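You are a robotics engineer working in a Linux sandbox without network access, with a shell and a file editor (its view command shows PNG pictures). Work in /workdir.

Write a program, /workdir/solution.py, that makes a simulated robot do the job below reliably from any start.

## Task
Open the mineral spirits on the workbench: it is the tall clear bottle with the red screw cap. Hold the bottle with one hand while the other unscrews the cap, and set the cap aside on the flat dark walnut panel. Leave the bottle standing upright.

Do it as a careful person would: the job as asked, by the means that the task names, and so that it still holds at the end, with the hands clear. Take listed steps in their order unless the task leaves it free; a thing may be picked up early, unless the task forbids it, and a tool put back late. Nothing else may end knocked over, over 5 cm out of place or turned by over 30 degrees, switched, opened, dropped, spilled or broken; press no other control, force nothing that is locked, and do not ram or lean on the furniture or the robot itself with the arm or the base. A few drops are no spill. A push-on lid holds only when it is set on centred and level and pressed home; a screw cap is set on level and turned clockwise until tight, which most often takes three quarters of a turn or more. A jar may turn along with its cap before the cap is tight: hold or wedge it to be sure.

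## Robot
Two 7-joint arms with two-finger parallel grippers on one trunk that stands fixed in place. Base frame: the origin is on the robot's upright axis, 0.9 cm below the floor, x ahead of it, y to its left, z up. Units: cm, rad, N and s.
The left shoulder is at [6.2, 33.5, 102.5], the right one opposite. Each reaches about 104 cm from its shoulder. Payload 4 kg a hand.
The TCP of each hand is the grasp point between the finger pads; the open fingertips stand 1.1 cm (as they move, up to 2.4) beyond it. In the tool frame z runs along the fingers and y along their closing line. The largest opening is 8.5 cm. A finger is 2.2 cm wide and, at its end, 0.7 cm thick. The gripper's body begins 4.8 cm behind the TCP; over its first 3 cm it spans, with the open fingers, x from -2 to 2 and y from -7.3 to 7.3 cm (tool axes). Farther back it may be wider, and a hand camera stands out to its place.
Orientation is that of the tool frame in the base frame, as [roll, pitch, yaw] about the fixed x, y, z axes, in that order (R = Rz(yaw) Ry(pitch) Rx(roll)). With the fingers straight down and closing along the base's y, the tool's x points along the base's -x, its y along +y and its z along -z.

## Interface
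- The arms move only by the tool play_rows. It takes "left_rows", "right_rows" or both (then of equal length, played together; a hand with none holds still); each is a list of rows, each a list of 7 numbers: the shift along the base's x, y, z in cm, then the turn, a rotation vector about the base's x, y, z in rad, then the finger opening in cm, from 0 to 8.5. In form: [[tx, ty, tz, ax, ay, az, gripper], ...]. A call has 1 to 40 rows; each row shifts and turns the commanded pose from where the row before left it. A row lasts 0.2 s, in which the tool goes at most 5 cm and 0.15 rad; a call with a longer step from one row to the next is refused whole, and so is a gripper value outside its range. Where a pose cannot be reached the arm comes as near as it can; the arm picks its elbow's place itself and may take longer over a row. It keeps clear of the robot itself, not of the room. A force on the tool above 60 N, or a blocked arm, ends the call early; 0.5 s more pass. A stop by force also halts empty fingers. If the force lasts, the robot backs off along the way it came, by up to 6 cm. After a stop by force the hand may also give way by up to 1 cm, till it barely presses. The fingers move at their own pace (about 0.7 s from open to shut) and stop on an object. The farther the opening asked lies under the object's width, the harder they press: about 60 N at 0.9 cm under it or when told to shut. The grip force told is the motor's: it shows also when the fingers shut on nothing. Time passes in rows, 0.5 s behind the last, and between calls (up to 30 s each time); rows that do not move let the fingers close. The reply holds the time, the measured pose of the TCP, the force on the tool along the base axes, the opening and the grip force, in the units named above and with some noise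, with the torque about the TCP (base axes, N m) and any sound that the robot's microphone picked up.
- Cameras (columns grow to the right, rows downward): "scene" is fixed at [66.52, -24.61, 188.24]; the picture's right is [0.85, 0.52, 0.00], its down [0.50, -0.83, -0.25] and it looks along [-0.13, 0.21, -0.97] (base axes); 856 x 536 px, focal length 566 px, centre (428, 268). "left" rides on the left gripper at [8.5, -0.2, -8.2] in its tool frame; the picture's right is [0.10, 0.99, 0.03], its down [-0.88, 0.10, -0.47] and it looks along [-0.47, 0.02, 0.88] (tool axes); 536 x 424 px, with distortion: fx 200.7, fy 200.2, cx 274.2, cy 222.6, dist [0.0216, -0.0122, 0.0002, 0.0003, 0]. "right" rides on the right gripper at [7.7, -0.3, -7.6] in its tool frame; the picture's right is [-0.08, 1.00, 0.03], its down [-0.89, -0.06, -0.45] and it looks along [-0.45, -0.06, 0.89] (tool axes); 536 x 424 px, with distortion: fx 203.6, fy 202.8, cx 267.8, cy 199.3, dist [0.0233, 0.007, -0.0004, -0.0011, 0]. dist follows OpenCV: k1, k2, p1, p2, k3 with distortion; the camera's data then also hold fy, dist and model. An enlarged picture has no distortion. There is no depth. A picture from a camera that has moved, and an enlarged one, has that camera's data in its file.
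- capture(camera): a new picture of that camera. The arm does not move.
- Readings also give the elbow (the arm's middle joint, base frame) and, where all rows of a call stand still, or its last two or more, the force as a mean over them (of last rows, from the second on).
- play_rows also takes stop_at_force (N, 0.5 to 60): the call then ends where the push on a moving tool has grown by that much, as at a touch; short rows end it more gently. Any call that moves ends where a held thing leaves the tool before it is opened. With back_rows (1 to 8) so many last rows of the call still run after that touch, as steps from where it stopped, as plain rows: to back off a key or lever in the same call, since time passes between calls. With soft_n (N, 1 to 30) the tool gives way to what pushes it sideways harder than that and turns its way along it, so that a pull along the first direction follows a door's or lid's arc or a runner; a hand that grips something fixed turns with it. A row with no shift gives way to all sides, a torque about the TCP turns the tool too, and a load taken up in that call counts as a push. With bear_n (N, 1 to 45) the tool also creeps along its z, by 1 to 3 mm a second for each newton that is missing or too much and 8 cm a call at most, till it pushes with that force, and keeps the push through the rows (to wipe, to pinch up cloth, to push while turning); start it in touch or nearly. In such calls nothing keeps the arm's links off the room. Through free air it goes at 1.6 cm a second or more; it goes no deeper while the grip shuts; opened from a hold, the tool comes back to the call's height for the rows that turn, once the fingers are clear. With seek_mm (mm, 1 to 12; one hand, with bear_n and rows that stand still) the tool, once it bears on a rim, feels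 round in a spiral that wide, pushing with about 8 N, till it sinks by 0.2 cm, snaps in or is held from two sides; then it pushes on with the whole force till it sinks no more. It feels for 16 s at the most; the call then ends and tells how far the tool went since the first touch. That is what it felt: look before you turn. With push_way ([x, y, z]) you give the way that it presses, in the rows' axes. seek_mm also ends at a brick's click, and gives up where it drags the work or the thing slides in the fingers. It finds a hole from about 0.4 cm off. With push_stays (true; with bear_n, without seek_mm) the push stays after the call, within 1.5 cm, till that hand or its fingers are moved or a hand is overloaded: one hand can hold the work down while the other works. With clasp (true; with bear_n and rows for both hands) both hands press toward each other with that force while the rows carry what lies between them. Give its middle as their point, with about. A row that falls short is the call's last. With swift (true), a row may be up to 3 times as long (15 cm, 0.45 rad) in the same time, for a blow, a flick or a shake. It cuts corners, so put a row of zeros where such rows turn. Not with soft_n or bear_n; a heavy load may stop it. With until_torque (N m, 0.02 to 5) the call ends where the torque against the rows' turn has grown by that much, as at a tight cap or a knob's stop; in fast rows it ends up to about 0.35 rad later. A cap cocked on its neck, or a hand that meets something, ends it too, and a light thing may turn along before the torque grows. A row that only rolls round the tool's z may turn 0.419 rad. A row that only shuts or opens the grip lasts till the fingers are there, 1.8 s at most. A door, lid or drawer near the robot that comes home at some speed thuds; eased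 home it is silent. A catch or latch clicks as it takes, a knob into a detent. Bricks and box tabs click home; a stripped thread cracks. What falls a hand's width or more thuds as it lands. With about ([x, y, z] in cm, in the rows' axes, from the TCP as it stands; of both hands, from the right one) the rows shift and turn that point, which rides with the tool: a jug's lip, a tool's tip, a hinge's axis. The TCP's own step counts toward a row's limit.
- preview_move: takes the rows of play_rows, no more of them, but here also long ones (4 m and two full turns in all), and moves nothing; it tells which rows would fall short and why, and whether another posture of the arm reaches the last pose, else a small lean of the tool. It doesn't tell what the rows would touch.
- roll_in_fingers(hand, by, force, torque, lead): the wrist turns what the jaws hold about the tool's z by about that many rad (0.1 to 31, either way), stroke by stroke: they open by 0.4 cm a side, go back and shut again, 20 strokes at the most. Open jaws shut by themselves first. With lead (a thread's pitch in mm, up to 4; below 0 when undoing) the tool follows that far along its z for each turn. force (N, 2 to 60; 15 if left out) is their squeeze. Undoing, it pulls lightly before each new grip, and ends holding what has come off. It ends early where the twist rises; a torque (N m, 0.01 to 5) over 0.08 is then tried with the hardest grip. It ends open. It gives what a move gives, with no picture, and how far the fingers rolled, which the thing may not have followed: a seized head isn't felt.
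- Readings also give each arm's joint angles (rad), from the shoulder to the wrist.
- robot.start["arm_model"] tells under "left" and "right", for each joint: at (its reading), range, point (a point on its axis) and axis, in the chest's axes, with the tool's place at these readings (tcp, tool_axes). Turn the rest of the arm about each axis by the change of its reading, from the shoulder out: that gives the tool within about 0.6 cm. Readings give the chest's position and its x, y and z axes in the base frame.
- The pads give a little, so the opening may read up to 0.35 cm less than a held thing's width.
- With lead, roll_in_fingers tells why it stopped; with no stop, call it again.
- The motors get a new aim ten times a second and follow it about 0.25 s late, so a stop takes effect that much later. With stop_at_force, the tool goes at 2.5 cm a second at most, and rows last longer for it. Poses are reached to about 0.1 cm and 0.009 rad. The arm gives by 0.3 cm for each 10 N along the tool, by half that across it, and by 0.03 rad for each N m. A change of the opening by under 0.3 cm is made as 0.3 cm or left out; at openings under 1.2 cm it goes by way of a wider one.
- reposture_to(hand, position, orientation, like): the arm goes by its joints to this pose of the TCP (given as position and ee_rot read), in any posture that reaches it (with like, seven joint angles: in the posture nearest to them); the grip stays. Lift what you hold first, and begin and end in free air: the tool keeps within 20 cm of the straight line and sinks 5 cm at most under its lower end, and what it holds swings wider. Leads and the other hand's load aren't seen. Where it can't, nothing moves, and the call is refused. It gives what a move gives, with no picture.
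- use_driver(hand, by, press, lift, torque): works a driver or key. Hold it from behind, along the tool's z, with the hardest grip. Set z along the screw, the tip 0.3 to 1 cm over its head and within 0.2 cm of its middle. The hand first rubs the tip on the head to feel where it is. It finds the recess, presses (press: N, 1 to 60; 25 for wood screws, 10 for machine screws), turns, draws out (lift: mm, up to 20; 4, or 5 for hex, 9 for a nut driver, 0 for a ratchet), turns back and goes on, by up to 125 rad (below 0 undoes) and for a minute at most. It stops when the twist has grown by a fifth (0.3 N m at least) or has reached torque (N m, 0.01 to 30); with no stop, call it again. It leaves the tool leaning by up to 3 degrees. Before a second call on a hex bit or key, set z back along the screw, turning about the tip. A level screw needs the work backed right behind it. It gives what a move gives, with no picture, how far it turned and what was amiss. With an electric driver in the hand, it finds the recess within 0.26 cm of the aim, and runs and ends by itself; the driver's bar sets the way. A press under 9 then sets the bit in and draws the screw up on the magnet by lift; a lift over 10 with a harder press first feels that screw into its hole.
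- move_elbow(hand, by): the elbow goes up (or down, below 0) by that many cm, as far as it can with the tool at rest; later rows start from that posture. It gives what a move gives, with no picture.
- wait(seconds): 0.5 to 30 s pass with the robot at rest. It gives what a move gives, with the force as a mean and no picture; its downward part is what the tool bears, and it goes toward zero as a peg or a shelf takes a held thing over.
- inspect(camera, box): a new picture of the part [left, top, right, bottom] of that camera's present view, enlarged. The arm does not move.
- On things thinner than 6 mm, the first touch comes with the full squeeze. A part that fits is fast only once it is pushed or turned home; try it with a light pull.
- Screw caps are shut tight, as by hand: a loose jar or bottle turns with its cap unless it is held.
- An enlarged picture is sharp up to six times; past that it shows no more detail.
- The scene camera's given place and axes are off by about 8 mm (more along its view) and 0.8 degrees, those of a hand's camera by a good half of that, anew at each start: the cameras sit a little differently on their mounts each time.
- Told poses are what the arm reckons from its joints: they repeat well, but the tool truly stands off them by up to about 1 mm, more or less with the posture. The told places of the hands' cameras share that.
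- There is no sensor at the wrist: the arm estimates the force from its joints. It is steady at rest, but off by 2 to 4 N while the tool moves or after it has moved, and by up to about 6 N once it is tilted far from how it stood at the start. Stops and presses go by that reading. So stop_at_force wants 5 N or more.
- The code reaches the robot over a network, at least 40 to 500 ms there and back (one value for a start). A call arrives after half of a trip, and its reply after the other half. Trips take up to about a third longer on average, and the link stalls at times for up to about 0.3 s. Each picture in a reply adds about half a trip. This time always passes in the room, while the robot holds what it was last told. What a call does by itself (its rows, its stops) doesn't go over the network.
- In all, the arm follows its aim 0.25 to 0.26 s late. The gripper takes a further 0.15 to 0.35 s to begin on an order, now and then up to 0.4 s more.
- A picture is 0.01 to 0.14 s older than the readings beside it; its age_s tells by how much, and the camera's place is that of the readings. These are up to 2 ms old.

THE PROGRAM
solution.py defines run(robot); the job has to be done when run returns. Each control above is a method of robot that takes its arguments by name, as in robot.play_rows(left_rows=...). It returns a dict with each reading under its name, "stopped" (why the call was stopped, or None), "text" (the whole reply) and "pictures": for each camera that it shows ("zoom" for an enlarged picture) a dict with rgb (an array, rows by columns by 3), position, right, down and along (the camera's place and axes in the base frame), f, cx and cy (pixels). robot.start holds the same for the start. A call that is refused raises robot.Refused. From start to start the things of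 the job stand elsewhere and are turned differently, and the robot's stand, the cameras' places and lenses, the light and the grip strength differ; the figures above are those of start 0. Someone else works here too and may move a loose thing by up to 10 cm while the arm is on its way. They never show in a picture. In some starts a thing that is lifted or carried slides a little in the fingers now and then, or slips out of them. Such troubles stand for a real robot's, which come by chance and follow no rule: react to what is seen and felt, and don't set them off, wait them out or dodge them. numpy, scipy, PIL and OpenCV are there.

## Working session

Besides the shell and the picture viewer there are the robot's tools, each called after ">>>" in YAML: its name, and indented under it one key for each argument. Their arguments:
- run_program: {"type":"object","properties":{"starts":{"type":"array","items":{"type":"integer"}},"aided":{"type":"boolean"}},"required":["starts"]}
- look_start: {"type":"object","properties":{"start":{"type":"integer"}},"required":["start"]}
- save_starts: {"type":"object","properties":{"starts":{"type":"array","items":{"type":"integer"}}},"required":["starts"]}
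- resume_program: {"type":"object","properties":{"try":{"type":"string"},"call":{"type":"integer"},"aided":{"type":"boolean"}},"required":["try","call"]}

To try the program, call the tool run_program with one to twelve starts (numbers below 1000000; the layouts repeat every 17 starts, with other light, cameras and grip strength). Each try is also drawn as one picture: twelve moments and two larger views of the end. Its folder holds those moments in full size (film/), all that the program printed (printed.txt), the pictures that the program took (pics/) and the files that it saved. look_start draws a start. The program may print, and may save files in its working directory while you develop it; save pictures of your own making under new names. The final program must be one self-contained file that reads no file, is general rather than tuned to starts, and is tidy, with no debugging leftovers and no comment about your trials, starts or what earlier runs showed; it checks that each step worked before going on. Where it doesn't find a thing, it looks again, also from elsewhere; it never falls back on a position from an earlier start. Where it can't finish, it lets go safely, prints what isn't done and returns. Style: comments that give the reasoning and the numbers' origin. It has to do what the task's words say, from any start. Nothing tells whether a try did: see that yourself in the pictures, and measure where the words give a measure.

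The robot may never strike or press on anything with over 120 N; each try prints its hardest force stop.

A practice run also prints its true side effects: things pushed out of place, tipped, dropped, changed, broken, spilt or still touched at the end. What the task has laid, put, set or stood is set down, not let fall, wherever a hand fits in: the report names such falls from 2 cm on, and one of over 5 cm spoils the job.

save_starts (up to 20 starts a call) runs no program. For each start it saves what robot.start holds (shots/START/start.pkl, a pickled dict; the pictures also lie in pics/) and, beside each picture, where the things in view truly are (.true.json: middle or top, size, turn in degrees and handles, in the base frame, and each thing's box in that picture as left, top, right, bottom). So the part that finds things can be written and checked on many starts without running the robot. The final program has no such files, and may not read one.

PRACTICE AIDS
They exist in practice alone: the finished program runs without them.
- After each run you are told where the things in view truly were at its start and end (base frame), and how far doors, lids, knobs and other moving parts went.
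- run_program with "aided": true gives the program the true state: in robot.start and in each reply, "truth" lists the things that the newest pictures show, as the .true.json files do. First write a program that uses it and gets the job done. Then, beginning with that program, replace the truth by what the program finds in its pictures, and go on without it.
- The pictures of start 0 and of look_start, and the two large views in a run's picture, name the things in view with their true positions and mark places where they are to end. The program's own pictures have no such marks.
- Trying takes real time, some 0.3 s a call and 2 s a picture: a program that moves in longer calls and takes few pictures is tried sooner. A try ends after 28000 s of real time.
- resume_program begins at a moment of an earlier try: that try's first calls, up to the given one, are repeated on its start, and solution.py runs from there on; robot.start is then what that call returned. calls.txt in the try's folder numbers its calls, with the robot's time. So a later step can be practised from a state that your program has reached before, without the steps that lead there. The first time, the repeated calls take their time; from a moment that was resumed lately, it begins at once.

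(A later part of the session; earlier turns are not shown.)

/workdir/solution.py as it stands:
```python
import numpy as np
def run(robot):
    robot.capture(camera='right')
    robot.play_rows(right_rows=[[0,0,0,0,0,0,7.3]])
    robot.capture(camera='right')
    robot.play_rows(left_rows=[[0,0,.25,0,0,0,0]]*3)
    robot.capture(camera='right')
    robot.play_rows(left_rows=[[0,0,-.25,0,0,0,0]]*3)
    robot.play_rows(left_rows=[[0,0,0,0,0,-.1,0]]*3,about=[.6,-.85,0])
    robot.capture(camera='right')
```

```bash
cd /workdir && ls -la . src dev && cat dev/build.sh && cat dev/log.py && cat src/a_base.py src/b_see.py
```

```text
.:
total 36
drwxr-xr-x  8 agent agent 4096 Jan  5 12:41 .
drwxr-xr-x 22 root  root  4096 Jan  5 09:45 ..
drwxr-xr-x  2 agent agent 4096 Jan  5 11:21 dev
drwxr-xr-x  2 agent agent 4096 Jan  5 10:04 pics
drwxr-xr-x 60 agent agent 4096 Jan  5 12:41 runs
drwxr-xr-x 39 agent agent 4096 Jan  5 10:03 shots
-rw-r--r--  1 agent agent  401 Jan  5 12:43 solution.py
drwxr-xr-x  2 agent agent 4096 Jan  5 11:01 src
drwxr-xr-x  3 agent agent 4096 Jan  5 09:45 start0

dev:
total 72
drwxr-xr-x 2 agent agent 4096 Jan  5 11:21 .
drwxr-xr-x 8 agent agent 4096 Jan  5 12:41 ..
-rwxr-xr-x 1 agent agent  129 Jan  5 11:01 build.sh
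-rw-r--r-- 1 agent agent  440 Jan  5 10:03 common.py
-rw-r--r-- 1 agent agent  628 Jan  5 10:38 data.py
-rw-r--r-- 1 agent agent 1511 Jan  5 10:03 kin.py
-rw-r--r-- 1 agent agent 1699 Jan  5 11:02 log.py
-rw-r--r-- 1 agent agent  777 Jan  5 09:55 mont.py
-rw-r--r-- 1 agent agent 1163 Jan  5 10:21 p_turn.py
-rw-r--r-- 1 agent agent 1978 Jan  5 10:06 probe_base.py
-rw-r--r-- 1 agent agent  346 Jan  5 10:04 show.py
-rw-r--r-- 1 agent agent  809 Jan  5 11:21 sq.py
-rwxr-xr-x 1 agent agent  420 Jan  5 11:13 sum.sh
-rw-r--r-- 1 agent agent 1306 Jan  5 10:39 t_bench.py
-rw-r--r-- 1 agent agent  517 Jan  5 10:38 t_cap.py
-rw-r--r-- 1 agent agent  511 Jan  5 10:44 t_col.py
-rw-r--r-- 1 agent agent  419 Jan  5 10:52 t_mv.py
-rw-r--r-- 1 agent agent  804 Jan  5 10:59 t_panel.py

src:
total 56
drwxr-xr-x 2 agent agent 4096 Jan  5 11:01 .
drwxr-xr-x 8 agent agent 4096 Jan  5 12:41 ..
-rw-r--r-- 1 agent agent 3787 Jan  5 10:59 a_base.py
-rw-r--r-- 1 agent agent 8351 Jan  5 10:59 b_see.py
-rw-r--r-- 1 agent agent 4416 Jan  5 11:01 c_bench.py
-rw-r--r-- 1 agent agent 4269 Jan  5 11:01 d_rig.py
-rw-r--r-- 1 agent agent 4967 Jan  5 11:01 e_plan.py
-rw-r--r-- 1 agent agent 7792 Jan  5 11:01 f_job.py
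#!/bin/bash
cd /workdir; cat src/*.py dev/log.py $@ > solution.py; python3 -c "import ast;ast.parse(open('solution.py').read())"


# ---- development logging
_S={}
def _fmt(a):
    if isinstance(a,(float,np.floating)): return f"{a:.2f}"
    if isinstance(a,(list,tuple,np.ndarray)): return "["+" ".join(_fmt(x) for x in a)+"]"
    return str(a)
def LOG(*a):
    _S['f'].write("## "+" ".join(_fmt(x) for x in a)+"\n");_S['f'].flush()
class _Proxy:
    def __init__(s,r): s._r=r;s.start=r.start;s.Refused=r.Refused
    def __getattr__(s,n):
        fn=getattr(s._r,n)
        def call(**k):
            f=_S['f'];h='left' if 'left_rows' in k else 'right' if 'right_rows' in k else k.get('hand')
            _S['n']+=1
            try: r=fn(**k)
            except s._r.Refused as e:
                f.write(f"{_S['n']} {n} {h} REFUSED {e}\n");f.flush();raise
            t=f"{_S['n']} {r.get('clock',0):.1f} {n[:4]} {h or k.get('camera')}"
            if h:
                t+=f" n{len(k.get(h+'_rows',[]))} p{_fmt(r[h+'_position'])} q{np.round(r[h+'_joint angles'],1).tolist()}".replace(',','')
                for g in HANDS: t+=f" |{g[0]} F{np.round(r[g+'_ft_force']).astype(int).tolist()} Tz{r[g+'_torque'][2]:.2f} o{r[g+'_opening']:.2f}/{r[g+'_finger_force']:.0f}".replace(',','')
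            for x in r.get('truth',[]):
                if x['name'] in('lid','mineral spirits'): t+=f" {x['name'][:3]}{x['centre']} y{x['yaw']:.0f} t{x['tilt']}".replace(',','')
            if r.get('stopped'): t+=" STOP "+str(r['stopped'])
            for l in r['text'].split('\n'):
                if any(w in l for w in('heard','reach','short','near','clear')): t+=" TXT "+l[:200]
            f.write(t+"\n");f.flush();return r
        return call
_run=run
def run(robot):
    _S['f']=open('log.txt','w');_S['n']=0
    _run(_Proxy(robot))
import itertools

import cv2
import numpy as np
from scipy import ndimage
from scipy.optimize import least_squares
from scipy.spatial import cKDTree
from scipy.spatial.transform import Rotation

UP = np.array([0.0, 0.0, 1.0])
HANDS = ("left", "right")
SIDE = {"left": 1.0, "right": -1.0}
WIDE = 8.5          # the gripper's largest opening
CELL = 0.5          # of plans of the bench: about two pixels of a hand's camera


class Failed(Exception):
    """A step did not work, and trying it again will not help."""


class Moved(Exception):
    """A thing is not where it was last seen: look again and plan anew."""


# ------------------------------------------------------------------ geometry

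def unit(v):
    return v / np.linalg.norm(v, axis=-1, keepdims=True)


def turned(rotvec):
    return cv2.Rodrigues(np.asarray(rotvec, float))[0]


def turn_between(start, goal):
    return Rotation.from_matrix(goal @ start.T).as_rotvec()


def heading(azimuth):
    return np.array([np.cos(azimuth), np.sin(azimuth), 0.0])


def hand_axes(azimuth, pitch, roll=0.0):
    """Tool axes: fingers toward `azimuth` and `pitch` below level, camera on top."""
    z = heading(azimuth) * np.cos(pitch) - UP * np.sin(pitch)
    y = heading(azimuth - np.pi / 2)
    return np.c_[np.cross(y, z), y, z] @ turned(UP * roll)


class Arm:
    """Kinematics of one arm, from the model in robot.start."""

    # Elbow up and all rolling joints mid-range: the camera is then on top.
    EASY = np.array([0.4, 0.3, 0.0, 1.7, 0.0, 0.0, 0.0])

    def __init__(self, start, hand):
        model = start["arm_model"][hand]
        axes, origin = np.array(start["chest axes"]), np.array(start["chest position"])
        self.at, self.range = np.array(model["at"]), np.array(model["range"])
        self.points = np.array(model["point"]) @ axes + origin
        self.axes = unit(np.array(model["axis"]) @ axes)
        self.tcp = np.array(model["tcp"]) @ axes + origin
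        self.tool = (np.array(model["tool_axes"]) @ axes).T
        shoulder, elbow, wrist = self.points[[1, 3, 5]]
        self.shoulder = np.r_[self.points[0, :2], shoulder[2]]
        self.length = np.linalg.norm(elbow - shoulder) + np.linalg.norm(wrist - elbow)
        self.hand_length = np.linalg.norm(self.tcp - wrist)

    def forward(self, joints):
        rot, shift, points, axes = np.eye(3), np.zeros(3), [], []
        for point, axis, angle in zip(self.points, self.axes, joints - self.at):
            points.append(rot @ point + shift)
            axes.append(rot @ axis)
            step = turned(axes[-1] * angle)
            rot, shift = step @ rot, step @ (shift - points[-1]) + points[-1]
        return rot @ self.tcp + shift, rot @ self.tool, np.array(points), np.array(axes)

    def posture(self, place, rot):
        """Joint angles near EASY for this pose, by damped least squares."""
        joints = self.EASY.copy()
        for _ in range(60):
            tcp, tool, points, axes = self.forward(joints)
            miss = np.r_[(place - tcp) / self.hand_length, turn_between(tool, rot)]
            if np.linalg.norm(miss) < 1e-3:
                break
            jac = np.c_[np.cross(axes, tcp - points) / self.hand_length, axes].T
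            step = jac.T @ np.linalg.solve(jac @ jac.T + 0.003 * np.eye(6), miss)
            joints = np.clip(joints + step * min(1.0, 0.3 / np.abs(step).max()), *self.range.T)
        return joints

    def azimuth_to(self, place):
        return np.arctan2(place[1] - self.shoulder[1], place[0] - self.shoulder[0])

    def reaches(self, place, rot):
        """Whether the elbow stays off both its ends (fully bent, the wrist is 24 cm out)."""
        span = np.linalg.norm(place - rot[:, 2] * self.hand_length - self.shoulder)
        return 28.0 < span < self.length - 0.8


# -------------------------------------------------------------------- seeing

class View:
    """A picture with its camera; `mount` corrects the camera's told place and axes."""

    def __init__(self, picture, mount=np.zeros(6)):
        self.picture = picture
        self.rgb = np.asarray(picture["rgb"])
        told = np.array([picture["right"], picture["down"], picture["along"]]).T
        self.position = np.array(picture["position"]) + told @ mount[:3]
        self.axes = told @ turned(mount[3:])
        self.focal = np.array([picture["f"], picture.get("fy", picture["f"])])
        self.centre = np.array([picture["cx"], picture["cy"]])
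        self.dist = np.array(picture.get("dist", np.zeros(5)))
        self.size = np.array(self.rgb.shape[1::-1])

    def distorted(self, flat):
        k1, k2, p1, p2, k3 = self.dist
        x, y = flat[..., 0], flat[..., 1]
        r2 = np.minimum(x * x + y * y, 4.0)     # the lens model ends at the picture's corners
        gain = 1 + r2 * (k1 + r2 * (k2 + r2 * k3))
        return np.stack([x * gain + 2 * p1 * x * y + p2 * (r2 + 2 * x * x),
                         y * gain + 2 * p2 * x * y + p1 * (r2 + 2 * y * y)], -1)

    def project(self, points):
        local = (points - self.position) @ self.axes
        flat = np.clip(local[..., :2] / np.maximum(local[..., 2:], 1e-3), -5, 5)
        return self.distorted(flat) * self.focal + self.centre

    def rays(self, pixels):
        seen = (np.asarray(pixels, float) - self.centre) / self.focal
        flat = seen
        for _ in range(5):
            flat = flat + seen - self.distorted(flat)
        return unit(np.concatenate([flat, np.ones_like(flat[..., :1])], -1) @ self.axes.T)

    def shows(self, points):
        pixels = self.project(points)
        return ((pixels > 1) & (pixels < self.size - 1)).all(-1)

    def sample(self, image, points):
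        """Values of `image` at a grid of points in the room."""
        pixels = (self.project(points) - 0.5).astype(np.float32)    # pixel k spans k to k + 1
        return cv2.remap(image, pixels, None, cv2.INTER_LINEAR, borderMode=cv2.BORDER_REPLICATE)

    def redness(self):
        """About 0.8 on the cap, under 0.35 on wood, under 0.55 on the pegboard."""
        red, green, blue = cv2.split(cv2.GaussianBlur(self.rgb.astype(np.float32), (0, 0), 0.7))
        orange = np.maximum(green - blue, 0) / 2
        return (red - np.maximum(green, blue) - orange) / (red + 15)

    def log_colour(self):
        """Brightness and two colour ratios, as logarithms: light and colour cast only add."""
        red, green, blue = cv2.split(np.log(self.rgb.astype(np.float32) + 8))
        return cv2.GaussianBlur(cv2.merge([green, red - green, green - blue]), (0, 0), 1.0)


def red_spots(view):
    """Compact red patches, each as (ray through its middle, angular radius, roundness)."""
    spots = []
    outlines, _ = cv2.findContours((view.redness() > 0.45).astype(np.uint8),
                                   cv2.RETR_EXTERNAL, cv2.CHAIN_APPROX_NONE)
    for outline in outlines:
        hull = cv2.convexHull(outline)      # the hull closes the gaps that highlights leave
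        if len(hull) < 5 or cv2.contourArea(hull) < 20:
            continue
        rays = view.rays(hull[:, 0] + 0.5)
        # Seen straight on, so that the wide lens does not stretch it.
        along = unit(rays.mean(0))
        across = unit(np.cross(along, view.axes[:, 1]))
        frame = np.c_[across, np.cross(along, across)]
        flat = (1000 * rays @ frame / (rays @ along)[:, None]).astype(np.float32)
        m = cv2.moments(flat)
        if m["m00"] < 1:
            continue
        short, long = np.linalg.eigvalsh([[m["mu20"], m["mu11"]], [m["mu11"], m["mu02"]]])
        middle = along + frame @ [m["m10"], m["m01"]] / m["m00"] / 1000
        if short > 0.3 * long:
            spots.append((unit(middle), np.sqrt(m["m00"] / np.pi) / 1000, np.sqrt(short / long)))
    return spots


def crossing(origins, rays):
    """The point nearest to all these rays."""
    across = [np.eye(3) - np.outer(ray, ray) for ray in rays]
    return np.linalg.lstsq(sum(across), sum(a @ o for a, o in zip(across, origins)), rcond=None)[0]


def red_caps(views):
    """Middles of the round red things of a bottle cap's size that two views agree on, best first."""
    spots = [red_spots(view) for view in views]
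    found = []
    for a, b in itertools.combinations(range(len(views)), 2):
        for one, other in itertools.product(spots[a], spots[b]):
            point = crossing([views[a].position, views[b].position], [one[0], other[0]])
            origins, rays, score = [], [], 0.0
            for view, candidates in zip(views, spots):
                offset = point - view.position
                for ray, angle, roundness in candidates:
                    # 2 cm covers the cameras' told errors; the outline is 2.6 to 5 cm across.
                    if np.linalg.norm(np.cross(offset, ray)) < 2.0 and 1.3 < angle * (offset @ ray) < 2.5:
                        origins.append(view.position)
                        rays.append(ray)
                        score += roundness
                        break
            if len(rays) > 1:
                found.append((score, crossing(origins, rays)))
    caps = []
    for _, point in sorted(found, key=lambda entry: -entry[0]):
        if all(np.linalg.norm(point - known) > 3.0 for known in caps):
            caps.append(point)
    return caps


def outline_planes(view, middle):
    """Outward normals of the planes through the camera that touch the red patch at `middle`.

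    They come from the local slope of the outline, so a red thing behind the cap
    spoils only its own stretch of it.
    """
    redness = cv2.GaussianBlur(view.redness(), (0, 0), 1.2)
    pixel = view.project(middle)
    reach = 2.0 * view.focal[0] / ((middle - view.position) @ view.axes[:, 2])
    rows, columns = np.indices(redness.shape)
    core = (np.hypot(columns - pixel[0], rows - pixel[1]) < reach) & (redness > 0.45)
    if core.sum() < 0.5 * reach ** 2:
        return None
    patches, _ = ndimage.label(redness > 0.66 * np.median(redness[core]))
    patch = patches == np.bincount(patches[core & (patches > 0)]).argmax()
    outline = max(cv2.findContours(patch.astype(np.uint8), cv2.RETR_EXTERNAL,
                                   cv2.CHAIN_APPROX_NONE)[0], key=len)[:, 0].astype(float)
    outline = ndimage.gaussian_filter1d(outline, len(outline) / 120, axis=0, mode="wrap") + 0.5
    rays = view.rays(outline[np.linspace(0, len(outline), 90, endpoint=False).astype(int)])
    normals = unit(np.cross(rays, np.roll(rays, 1, axis=0)))
    return -normals * np.sign(normals @ rays.mean(0))[:, None]


def touch_error(normals, origin, top, radius):
    """How far an upright cap pokes through each of these planes (cm)."""
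    rounding = 0.1 * radius     # of its upper edge
    return (normals @ (top - origin) + (radius - rounding) * np.hypot(*normals[:, :2].T)
            + rounding * (1 - normals[:, 2]))


def fit_cap(sights, top, radius, free):
    """Fits the cap's top and radius, and a further camera correction, to (view, planes) pairs.

    `free` tells how far top (3), radius and correction (6) may stray from what is given.
    Only the sides and the top count: below the cap a red band blurs its end.
    Returns them with the worst view's median error.
    """
    sights = [(view, planes[planes[:, 2] > -0.03]) for view, planes in sights]
    given, free = np.r_[top, radius, np.zeros(6)], np.asarray(free)

    def errors(scaled):
        x = given + scaled * free
        return [touch_error(planes @ (view.axes @ turned(x[7:]) @ view.axes.T).T,
                            view.position + view.axes @ x[4:7], x[:3], x[3])
                for view, planes in sights]

    scaled = np.zeros(10)
    for tolerance in (1.0, 0.3, 0.1, 0.05):     # stray stretches of outline fade out step by step
        weights = [1 / np.sqrt(len(e) * (1 + (e / tolerance) ** 4)) for e in errors(scaled)]
        # A view as a whole is good to about 0.3 mm, as the told poses are.
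        scaled = least_squares(lambda s: np.r_[np.concatenate(
            [e * w for e, w in zip(errors(s), weights)]) / 0.03, s], scaled).x
    x = given + scaled * free
    return x[:3], x[3], x[4:], max(np.median(np.abs(e)) for e in errors(scaled))
```

```bash
cd /workdir && cat src/c_bench.py src/d_rig.py
```

```text
def plan_grid(height, cell=CELL):
    """Points of a level plane over all that the arms reach ahead of the robot."""
    xs, ys = np.meshgrid(np.arange(40, 130, cell), np.arange(-60, 60, cell), indexing="ij")
    return np.dstack([xs, ys, np.full(xs.shape, height)])


def bench_height(views, cap):
    """The level, a bottle's height under the cap, at which the views' textures agree best."""
    images = [view.log_colour() * np.float32([1, 3, 2]) for view in views]

    def agreement(height):
        grid, plans = plan_grid(height, 1.0), []
        for view, image in zip(views, images):
            plan = view.sample(image, grid)
            plan = cv2.GaussianBlur(plan, (0, 0), 0.8) - cv2.GaussianBlur(plan, (0, 0), 2.5)
            contrast = np.sqrt(cv2.GaussianBlur((plan * plan).sum(-1), (0, 0), 3.0) + 0.001)
            plans.append(plan * (view.shows(grid) / contrast)[..., None])
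        return sum((a * b).sum() for a, b in itertools.combinations(plans, 2))

    return max(cap[2] - np.arange(16.0, 33.0, 0.5), key=agreement)


def wood_plan(view, height):
    """Plan of the bench: its colours less those of the bare top there, and where it is wood."""
    grid = plan_grid(height)
    plan, shown = view.sample(view.log_colour(), grid), view.shows(grid)
    # The top is the one large bright yellowish surface; floor and walls are grey.
    warmth = plan @ [0.3, 1.0, 1.0]
    plan = off = plan - np.median(plan[shown & (warmth > np.percentile(warmth[shown], 65))], axis=0)
    x, y = (grid[..., 0] - 80) / 40, grid[..., 1] / 40
    terms = np.dstack([np.ones_like(x), x, y, x * x, x * y, y * y])
    grain = np.array([0.12, 0.03, 0.05])
    for spread in (2.0, 1.5, 1.0):      # the light changes smoothly over it, and not by much
        bare = shown & (np.abs(off) < spread * grain).all(-1)
        light = terms @ np.linalg.lstsq(terms[bare], plan[bare], rcond=None)[0]
        off = plan - np.clip(light, -grain * [3, 1, 1], grain)
    wood = shown & ((off > [-0.7, -0.06, -0.13]) & (off < [0.25, 0.25, 0.2])).all(-1)
    return off, wood


def find_panel(views, bench):
    """Middle of the walnut panel and the way from there to one of its ends, or None.

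    It is the oblong of wood that is both darker and redder than the top all round it.
    """
    grid = plan_grid(bench + 1.0)
    walnut, seen = 0.0, 0
    for view in views:
        off, wood = wood_plan(view, bench + 1.0)
        walnut = walnut + wood * np.clip(np.minimum(-off[..., 0] / 0.08, off[..., 1] / 0.04), 0, 1)
        seen = seen + view.shows(grid)
    walnut = (walnut / np.maximum(seen, 2)).astype(np.float32)
    window = np.dstack(np.mgrid[-50:51, -50:51]) * CELL
    best, panel = 0.35, None
    for angle, length in itertools.product(np.arange(0, np.pi, np.pi / 36), (11, 12, 13, 14, 15, 16)):
        outside = (np.abs(window @ turned(UP * angle)[:2, :2]) - [length, 0.54 * length]).max(-1)
        inner, rim = outside < 0, (outside > 0) & (outside < 3.5)
        score = cv2.filter2D(walnut, -1, inner / inner.sum() - rim / rim.sum(),
                             borderType=cv2.BORDER_CONSTANT)
        if score.max() > best:
            best = score.max()
            panel = grid[np.unravel_index(score.argmax(), score.shape)], heading(angle) * length
    return panel


def clutter(views, bench, tallest):
    """Points that fill what stands on the bench: past them no camera sees its wood."""
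    grid = plan_grid(bench)
    woods = [ndimage.binary_opening(wood & (off[..., 2] > -0.08), iterations=2)
             for off, wood in (wood_plan(view, bench) for view in views)]
    patches, _ = ndimage.label(sum(woods) > 1)
    top = np.argwhere(patches == np.bincount(patches[patches > 0], minlength=2).argmax())
    hull = cv2.convexHull(top[:, ::-1].astype(np.int32))
    inside = cv2.fillConvexPoly(np.zeros(patches.shape, np.uint8), hull, 1)
    standing = grid[ndimage.binary_erosion(inside, iterations=6)]       # the edges are unsure
    points = []
    for height in np.arange(bench + 2.0, tallest, 1.5):
        standing[:, 2] = height
        for view, wood in zip(views, woods):
            rays = standing - view.position
            cells = (view.position + rays * (bench - view.position[2]) / rays[:, 2:] - grid[0, 0]) / CELL
            standing = standing[ndimage.map_coordinates(wood, cells[:, :2].T, order=0) == 0]
        points.append(standing.copy())
    return np.vstack(points)

# -------------------------------------------------------------------- motion

class Rig:
    """Absolute moves on top of the robot's relative rows, and its cameras."""

    def __init__(self, robot):
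        self.robot = robot
        self.readings = dict(robot.start)
        self.arm = {hand: Arm(robot.start, hand) for hand in HANDS}
        # Rows add to the commanded pose, not to the measured one, so it is tracked here.
        self.aim = {hand: self.pose(hand) for hand in HANDS}
        self.asked = {hand: WIDE for hand in HANDS}
        # Error of each hand camera on its bracket (shift and turn, in its own axes).
        self.mount = {camera: np.zeros(6) for camera in HANDS + ("scene",)}
        self.first_pose = dict(self.aim)

    def pose(self, hand):
        return (np.array(self.readings[hand + "_position"]),
                Rotation.from_euler("xyz", self.readings[hand + "_ee_rot"]).as_matrix())

    def opening(self, hand):
        return self.readings[hand + "_opening"]

    def squeeze(self, hand):
        return self.readings[hand + "_finger_force"]

    def follow(self, hand, poses, **options):
        """One row for each pose. Returns why the robot stopped early, or None."""
        for first in range(0, len(poses), 40):
            rows = []
            for place, rot in poses[first:first + 40]:
                before = self.aim[hand]
                rows.append(np.r_[place - before[0], turn_between(before[1], rot),
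                                  self.asked[hand]].tolist())
                self.aim[hand] = (place, rot)
            reply = self.robot.play_rows(**{hand + "_rows": rows}, **options)
            self.readings.update(reply)
            if reply["stopped"] or "out of reach" in reply["text"]:
                self.aim[hand] = self.pose(hand)
                return reply["stopped"] or "out of reach"
        return None

    def line(self, hand, place, rot=None, step=3.0):
        """Poses on the straight way there, in steps well inside a row's 5 cm and 0.15 rad."""
        start, start_rot = self.aim[hand]
        turn = np.zeros(3) if rot is None else turn_between(start_rot, rot)
        count = int(max(np.linalg.norm(place - start) / step, np.linalg.norm(turn) / 0.11)) + 1
        return [(start + (place - start) * k / count, turned(turn * k / count) @ start_rot)
                for k in range(1, count + 1)]

    def move(self, hand, place, rot=None, step=3.0):
        """A move through free air, which has to arrive."""
        why = self.follow(hand, self.line(hand, place, rot, step))
        if why:
            raise Failed(f"the {hand} hand did not get there: {why}")

    def fingers(self, hand, opening):
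        self.asked[hand] = float(np.clip(opening, 0.0, WIDE))
        return self.follow(hand, [self.aim[hand]])

    def reposture(self, hand, place, rot):
        """Goes by the joints into the easy posture. Returns whether the robot found a way."""
        try:
            reply = self.robot.reposture_to(
                hand=hand, position=place.tolist(),
                orientation=Rotation.from_matrix(rot).as_euler("xyz").tolist(),
                like=self.arm[hand].posture(place, rot).tolist())
        except self.robot.Refused:
            return False
        self.readings.update(reply)
        self.aim[hand] = self.pose(hand)
        return not reply["stopped"]

    def views(self):
        return [View(self.robot.capture(camera=camera)["pictures"][camera], mount)
                for camera, mount in self.mount.items()]

    def close_up(self, hand, point):
        """An enlarged picture round `point` from this hand's camera."""
        # The camera rides with the tool, so the first picture tells the pixel.
        (place, rot), (first_place, first_rot) = self.pose(hand), self.first_pose[hand]
        first = View(self.robot.start["pictures"][hand])
        half = np.array([57, 45])       # enlarges 4.7 times, under the 6 that stay sharp
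        pixel = np.clip(first.project(first_place + first_rot @ rot.T @ (point - place)),
                        half, first.size - half).astype(int)
        reply = self.robot.inspect(camera=hand, box=np.r_[pixel - half, pixel + half].tolist())
        return View(reply["pictures"]["zoom"], self.mount[hand])
```

```bash
cd /workdir && cat src/e_plan.py src/f_job.py
```

```text
# ------------------------------------------------------------------ planning

# The hand as balls (x, y, z in tool axes, radius): fingers, knuckles, palm,
# the box under it, the cameras on it and the wrist.
HAND_BALLS = np.array(
    [[0, y * side, z, r] for side in (-1, 1) for y, z, r in ((5, -0.5, 1.7), (5.2, -3.5, 2), (5, -6.5, 2.6))]
    + [[0, 0, -9, 4.2], [-3, 0, -12, 3.5], [7.5, 0, -10, 3.5], [6, -2, -16.5, 3.2], [6, 2, -16.5, 3.2]]
    + [[0, 0, z, 5] for z in range(-15, -36, -5)])
STAND_OFF = 13.0        # from the bottle's axis, where the holding hand comes down
ENOUGH_ROOM = 4.0       # covers what the carved clutter misses of a thing


def room(poses, obstacles):
    """The least gap between the hand at these poses and a tree of points."""
    middles = np.array([place + HAND_BALLS[:, :3] @ rot.T for place, rot in poses])
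    gaps = obstacles.query(middles, distance_upper_bound=10.0)[0] - HAND_BALLS[:, 3]
    return min(gaps.min(), ENOUGH_ROOM)


def bottle_shell(top, bench):
    """Points on the widest bottle that the hand could take, with its shoulder and neck."""
    return np.array([[*top[:2], z] + heading(angle) * np.interp(top[2] - z, [3, 7], [2, WIDE / 2])
                     for z in np.linspace(bench, top[2], 18) for angle in np.arange(0, 6.2, 0.4)])


def cap_grip(top, azimuth, pitch):
    """The pose in which the pads' ends hold the upper 1.8 cm of the cap, clear of the band below.

    Shut on a cap, the fingertips stand 2.2 cm beyond the TCP.
    """
    rot = hand_axes(azimuth, pitch)
    return top - 0.4 * UP - 1.3 * rot[:, 2], rot


def plan_hold(arm, top, bench, obstacles):
    """A level grip on the bottle's straight part, from the side away from the other arm."""
    place = np.r_[top[:2], bench + 0.45 * (top[2] - bench)]
    liked, options = arm.azimuth_to(top) + 0.4, []
    for azimuth in np.arange(0.0, 1.55, 0.05):
        rot = hand_axes(azimuth, 0.05)
        way = [(place - back * heading(azimuth), rot) for back in np.linspace(0, STAND_OFF, 5)]
        # Coming down, the arm is folded most at the shoulder's level.
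        if arm.reaches(*way[0]) and arm.reaches(np.r_[way[-1][0][:2], arm.shoulder[2]], rot):
            options.append((room(way, obstacles) - 3.0 * abs(azimuth - liked), azimuth))
    if not options:
        raise Failed("the bottle is out of the holding hand's reach")
    return place, max(options)[1]


def plan_strokes(arm, top, limit, obstacles):
    """Pitch of the turning hand, and the azimuths between which it swings round the cap.

    The cap is too far and too high for a grip from above. A pitch of 0.6 keeps the
    hand over the other one and later over the panel; a far bottle allows only less.
    """
    options = []
    for pitch in np.arange(0.6, 0.05, -0.05):
        azimuths = [azimuth for azimuth in arm.azimuth_to(top) + np.arange(-0.7, 0.71, 0.05)
                    if azimuth < limit and arm.reaches(*cap_grip(top + 4.0 * UP, azimuth, pitch))]
        gaps = [room([cap_grip(top, azimuth, pitch)], obstacles) for azimuth in azimuths]
        for i, j in itertools.combinations(range(len(azimuths)), 2):
            first, last = azimuths[i], azimuths[j]
            if 0.2 < last - first < 0.91:
                aside = abs((first + last) / 2 - arm.azimuth_to(top))
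                options.append((np.log(last - first) + 2.0 * pitch - 0.3 * aside
                                + 0.3 * min(2.0, *gaps[i:j + 1]), pitch, first, last))
    if not options:
        raise Failed("the cap is out of the turning hand's reach")
    return max(options)[1:]


def plan_carry(arm, top, azimuth, pitch, goals, obstacles):
    """Poses that take a cap from `top` to one of `goals`, which are given with their costs.

    The way starts level and sinks once the hand is past the bottle. At its end
    the hand needs a pitch of 0.5 for its underside to clear the panel.
    """
    best, best_way = -np.inf, None
    for (goal, cost), turn, end_pitch, level in itertools.product(
            goals, (0.0, 0.15, 0.3, 0.5, 0.7, -0.15, -0.3), {max(pitch, 0.5), 0.5}, (0.0, 0.3, 0.6, 0.9)):
        score = -cost - 2.0 * abs(turn) - 4.0 * abs(end_pitch - pitch) - level
        if score + ENOUGH_ROOM <= best:
            continue
        way = []
        for share in np.linspace(0, 1, 31)[1:]:
            across = min(share / (0.5 + 0.5 * (1 - level)), 1.0)
            down = np.interp(share, [level / 2, 1], [0, 1])
            way.append(cap_grip(top + (goal - top) * [across, across, down],
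                                azimuth + (arm.azimuth_to(goal) + turn - azimuth) * across,
                                pitch + (end_pitch - pitch) * across))
        if all(arm.reaches(*pose) for pose in way):
            gap = room(way[3:], obstacles)
            if gap > 1.0 and score + gap > best:
                best, best_way = score + gap, way
    if best_way is None:
        raise Failed("there is no free way to the panel")
    return best_way


# ------------------------------------------------------------------- the job

HOLDER, TURNER = "right", "left"
HOLD_FORCE = 15.0       # the thin bottle gives way at about 20 N once its seal is broken
LEAD = 0.4 / (2 * np.pi)        # a bottle thread rises about 4 mm a turn


class Job:
    def __init__(self, rig):
        self.rig = rig
        self.top = None         # middle of the cap's top while it is on the bottle
        self.radius = 1.75

    def park(self, hand, place=(50.0, 24.0, 136.0)):
        """Raises the hand over all that stands on a bench, and points its camera at the work."""
        rig = self.rig
        here = rig.aim[hand][0]
        if here[2] < 127.0:
            rig.follow(hand, rig.line(hand, np.r_[here[:2], 127.0]))
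        place, rot = np.array(place) * [1, SIDE[hand], 1], hand_axes(-0.35 * SIDE[hand], 0.7)
        if not rig.reposture(hand, place, rot):
            rig.move(hand, place, rot)

    def survey(self):
        for hand in HANDS:
            self.park(hand)
        views = self.rig.views()
        caps = [cap for cap in red_caps(views) if 45 < cap[0] < 110 and abs(cap[1]) < 45 and 95 < cap[2] < 130]
        if not caps:
            raise Failed("no red cap is in sight")
        self.top = caps[0] + 1.2 * UP
        self.bench = bench_height(views, caps[0])
        self.panel = find_panel(views, self.bench)
        points = clutter(views, self.bench, self.top[2])
        self.clutter = points[(np.linalg.norm((points - self.top)[:, :2], axis=1) > 7.0)
                              & (np.linalg.norm((points - self.panel[0])[:, :2], axis=1) > 13.0)]

    def look_pose(self, azimuth, roll=0.0):
        for pitch in np.arange(0.6, 0.0, -0.05):
            rot = hand_axes(azimuth, pitch, roll)
            place = self.top - 10.0 * rot[:, 2]
            if self.rig.arm[TURNER].reaches(place, rot):
                return place, rot
        raise Failed("the cap is out of the turning hand's reach")

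    def sight(self):
        view = self.rig.close_up(TURNER, self.top - 0.5 * UP)
        planes = outline_planes(view, self.top - UP)
        if planes is None:
            raise Moved
        return view, planes

    def measure_cap(self):
        rig, sights = self.rig, []
        azimuth = rig.arm[TURNER].azimuth_to(self.top)
        for aside, roll in ((-0.35, 0.9), (-0.35, -0.9), (0.35, -0.9), (0.35, 0.9), (0.0, 0.0)):
            rig.move(TURNER, *self.look_pose(azimuth + aside, roll))
            sights.append(self.sight())
        top, radius, mount, error = fit_cap(sights, self.top, self.radius, [2, 2, 2, 0.5] + [0.45] * 3 + [0.008] * 3)
        LOG("fit", top, radius, error)
        if error > 0.12:
            raise Moved
        self.top, self.radius = top, radius
        rig.mount[TURNER] = rig.mount[TURNER] + mount

    def check_cap(self, allowed):
        top, _, _, error = fit_cap([self.sight()], self.top, self.radius, [2, 2] + [1e-4] * 8)
        LOG("check", top - self.top, error)
        if error > 0.12 or np.linalg.norm(top - self.top) > allowed:
            raise Moved
        return top

    def hold_bottle(self):
        rig = self.rig
        obstacles = cKDTree(self.clutter)
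        place, azimuth = plan_hold(rig.arm[HOLDER], self.top, self.bench, obstacles)
        self.pitch, *self.swing = plan_strokes(rig.arm[TURNER], self.top, azimuth - 0.6, obstacles)
        LOG("plan", azimuth, self.pitch, self.swing)
        rot, self.ahead = hand_axes(azimuth, 0.05), heading(azimuth)
        above = np.r_[(place - STAND_OFF * self.ahead)[:2], self.top[2] + 8.0]
        if not rig.reposture(HOLDER, above, rot):
            LOG("no reposture")
            rig.move(HOLDER, above, rot)
        for back in (STAND_OFF, 9.5, 6.5, 0.0):
            self.check_cap(0.3)
            rig.move(HOLDER, place - back * self.ahead, rot, step=2.0 if back else 0.7)
        self.check_cap(0.5)
        opening, force = WIDE, 0.0
        while force < HOLD_FORCE:
            before, opening = force, opening - 0.32
            if opening < 4.5:
                raise Moved
            if rig.fingers(HOLDER, opening):
                rig.fingers(HOLDER, opening)
            force = rig.squeeze(HOLDER)
        LOG("squeezed", opening, force)
        if force > HOLD_FORCE + 2.0:
            opening += 0.32 * (force - HOLD_FORCE) / (force - before)
            rig.fingers(HOLDER, opening + 0.4)
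            rig.fingers(HOLDER, opening)
        self.top = self.check_cap(0.8)
        LOG("held")

    def unscrew(self):
        rig, total = self.rig, 0.0
        first, last = self.swing
        azimuths = np.linspace(first, last, int((last - first) / 0.1) + 2)

        def grip(azimuth, undone):
            return cap_grip(self.top + UP * LEAD * min(undone, 5.0), azimuth, self.pitch)

        rig.asked[TURNER] = 5.8
        place, rot = grip(first, 0.0)
        rig.move(TURNER, place + 4.0 * UP, rot)
        rig.move(TURNER, place, rot, step=1.0)
        while total < 5 * np.pi:
            rig.fingers(TURNER, 0.0)
            self.width = rig.opening(TURNER)
            if abs(self.width - 2 * self.radius) > 0.8:
                raise Failed("the fingers did not close on the cap")
            why = rig.follow(TURNER, [grip(a, total + a - first) for a in azimuths[1:]])
            LOG("stroke", why)
            if why:
                raise Failed(f"the cap did not turn: {why}")
            total += last - first
            if total > 5.2 and self.lift_cap():
                return
            rig.fingers(TURNER, 5.8)
            rig.follow(TURNER, [grip(a, total) for a in azimuths[::-1]])
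        raise Failed("the cap does not come off")

    def lift_cap(self):
        rig = self.rig
        place, height = rig.aim[TURNER][0], rig.pose(TURNER)[0][2]
        rig.follow(TURNER, rig.line(TURNER, place + 0.5 * UP, step=0.2))
        LOG("pull", rig.pose(TURNER)[0][2] - height)
        if rig.pose(TURNER)[0][2] - height > 0.3:
            why = rig.follow(TURNER, rig.line(TURNER, place + 4.0 * UP, step=0.25), stop_at_force=10.0)
            LOG("lift", why)
            if not why:
                return True
        rig.move(TURNER, place, step=0.3)
        return False

    def leave_bottle(self):
        rig = self.rig
        rig.fingers(HOLDER, WIDE)
        LOG("let go")
        rig.move(HOLDER, rig.aim[HOLDER][0] - 6.5 * self.ahead, step=0.7)
        rig.move(HOLDER, rig.aim[HOLDER][0] - (STAND_OFF - 6.5) * self.ahead)
        LOG("left it")
        self.park(HOLDER, (48.0, 42.0, 134.0))

    def set_cap_down(self):
        rig = self.rig
        panel = find_panel(rig.views(), self.bench)
        LOG("panel", panel and panel[0] - self.panel[0])
        middle, end = panel or self.panel
        goals = [(middle + share * end + 7.5 * UP, 5.0 * abs(share)) for share in (0, -0.25, 0.25, -0.5, 0.5)]
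        place, rot = rig.aim[TURNER]
        way = plan_carry(rig.arm[TURNER], place + 0.4 * UP + 1.3 * rot[:, 2], self.swing[1], self.pitch, goals,
                         cKDTree(bottle_shell(self.top, self.bench)))
        why = rig.follow(TURNER, way)
        LOG("carried", why)
        if why:
            raise Failed(why)
        why = rig.follow(TURNER, rig.line(TURNER, rig.aim[TURNER][0] - 9.5 * UP, step=0.25), stop_at_force=8.0)
        LOG("down", why)
        rig.fingers(TURNER, 6.5)
        LOG("open")
        rig.move(TURNER, *way[-1], step=1.5)
        rig.follow(TURNER, way[::-1])
        self.park(TURNER)
        LOG("end", red_caps(rig.views()))


def run(robot):
    job = Job(Rig(robot))
    try:
        job.survey()
        job.measure_cap()
        job.hold_bottle()
        job.unscrew()
        job.leave_bottle()
        job.set_cap_down()
    except (Failed, Moved) as why:
        print("Not done:", repr(why))
```

```bash
cd /workdir && cat dev/sum.sh dev/sq.py dev/show.py dev/data.py dev/t_panel.py dev/t_cap.py; ls runs; ls runs/019* | head -30
```

```text
#!/bin/bash
for d in $(ls -d /workdir/runs/$1_* | sort -t t -k3 -n); do echo -n "$(basename $d): "; grep -h '##\|REFUSED\|STOP\|TXT' $d/log.txt | grep -v '## check \[-\?0.0[0-4] -\?0.0[0-4]\|stroke None\|## held\|## let go\|## left it\|## open\|lift None\|carried None\|as much as was asked' | sed -E 's/ n[0-9]+ p\[.*(STOP|TXT)/ \1/; s/## //' | cut -c1-${2:-130} | tr '\n' ';'; cat $d/printed.txt | tail -2; echo; done
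import re,glob,sys
for d in sorted(sum([glob.glob(f'/workdir/runs/{a}_*') for a in sys.argv[1:]],[])):
    L=open(d+'/log.txt').read().split('\n');out=[];rel=None;t0=None;held=False
    for l in L:
        m=re.search(r'min\[.*?\] y(-?\d+).*lid\[.*?\] y(-?\d+)',l)
        if m and rel is None: rel=(int(m[2])-int(m[1]))%360
        o=re.search(r'\|r .*? o([\d.]+/\d+)',l);t=re.match(r'\d+ ([\d.]+) play',l)
        if l.startswith('## held'): held=True;out.append('||')
        if l.startswith('## let go'): break
        if o and ' right n1 ' in l and not held and not o[1].endswith('/0'): out.append(o[1]+f'({float(t[1])-t0:.1f})')
        elif o and held and ' left n1 ' not in l and (not out or out[-1]!=o[1]): out.append(o[1])
        if t: t0=float(t[1])
    print(d[-8:],'rel',rel,' '.join(out[:16]))
import sys,cv2,glob,os
sys.path.insert(0,'/workdir/dev')
from mont import mont
cols=int(sys.argv[1]);sc=float(sys.argv[2]);ims=[]
for f in sys.argv[3:]:
    im=cv2.imread(f)[...,::-1].copy();p=f.split('/');cv2.putText(im,(p[1] if len(p)>2 else '')+' '+p[-1][:-4],(4,16),0,.55,(255,255,0),2);ims.append(im)
mont(ims,cols,'/workdir/pics/v.png',sc)
import glob,json,cv2,numpy as np,os,re,sys
np.set_printoptions(precision=2,suppress=True,linewidth=200)
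sys.path.insert(0,'/workdir/dev')
from mont import mont
def pic(f):
    c=json.load(open(f[:-3]+'json'));c['rgb']=cv2.imread(f)[...,::-1].copy();return c
def pics(d): return [f for f in sorted(glob.glob(d+'/pics/*.png')) if '/000_' not in f]
SURV=sorted(glob.glob('/workdir/runs/01[56]_*'),key=lambda d:int(d.split('start')[1]))
def tr(d): return json.load(open(d+'/truth.json'))
def src(*names):
    ns={}
    exec(compile(''.join(open(f).read() for f in sorted(glob.glob('/workdir/src/*.py'))),'sol','exec'),ns);return ns
from data import *;import time
import builtins;builtins.DBG=[]
globals().update(src());ims=[]
for d in SURV:
    F=pics(d);T=tr(d);V=[View(pic(f)) for f in F[:3]];P=T['walnut back panel']
    t=time.time();c=red_caps(V)[0];b=bench_height(V,c);p=find_panel(V,b);w,best=DBG[-1]
    C=clutter(V,b);H=np.zeros(w.shape);ij=np.round((C[:,:2]-[40,-60])/CELL).astype(int);np.maximum.at(H,tuple(ij.T),C[:,2]-b)
    print(d[-2:],round(best,2),p and (p[0]-P['centre'],round((np.degrees(np.arctan2(p[1][1],p[1][0]))-P['yaw'])%180-90),round(np.linalg.norm(p[1]))),P['size'],len(C),round(time.time()-t,1))
    im=V[2].sample(V[2].rgb,plan_grid(b))//2;col=cv2.applyColorMap((H*9.8).astype(np.uint8),cv2.COLORMAP_JET)[...,::-1];im[H>0]=col[H>0]
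    ims.append(im[::-1,::-1].copy())
mont(ims,5,'/workdir/pics/v.png',1.5)
from data import *;globals().update(src());import time
for d in SURV:
    F=pics(d);T=tr(d);V=[View(pic(f)) for f in F[:3]];lid=T['lid'];top=np.r_[lid['centre'][:2],lid['foot_top_z'][1]]
    t=time.time();caps=red_caps(V);c=caps[0]
    Z=[View(pic(f)) for f in F if 'zoom' in f];S=[(v,outline_planes(v,c)) for v in Z]
    p,r,m,e=fit_cap(S,c+UP*1.2,1.75,[2,2,2,.5,.45,.45,.45,.008,.008,.008])
    print(d[-2:],len(caps),c-top,'fit',p-top,round(2*r,2),lid['size'][0],m[:3],m[3:]*100,round(e,3),round(time.time()-t,2))
003_start1
004_start1
005_start1
006_start1
007_start1
008_start1
009_start1
010_start1
011_start1
012_start1
013_start1
014_start1
015_start0
015_start1
015_start2
015_start3
015_start4
015_start5
015_start6
015_start7
015_start8
016_start10
016_start11
016_start12
016_start13
016_start14
016_start15
016_start16
016_start9
017_start0
017_start1
017_start2
018_start0
018_start1
018_start2
019_start105
019_start106
019_start107
019_start108
019_start109
019_start110
019_start111
019_start112
019_start113
019_start114
019_start117
019_start118
020_start117
021_start117
022_start117
023_start109
024_start109
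025_start109
026_start109
027_start117
028_start118
029_start118
030_start118
runs/019_start105:
calls.txt
film
film.png
log.txt
pics
printed.txt
solution.py

runs/019_start106:
calls.txt
film
film.png
log.txt
pics
printed.txt
solution.py

runs/019_start107:
calls.txt
film
film.png
log.txt
pics
printed.txt
solution.py

runs/019_start108:
calls.txt
film
```

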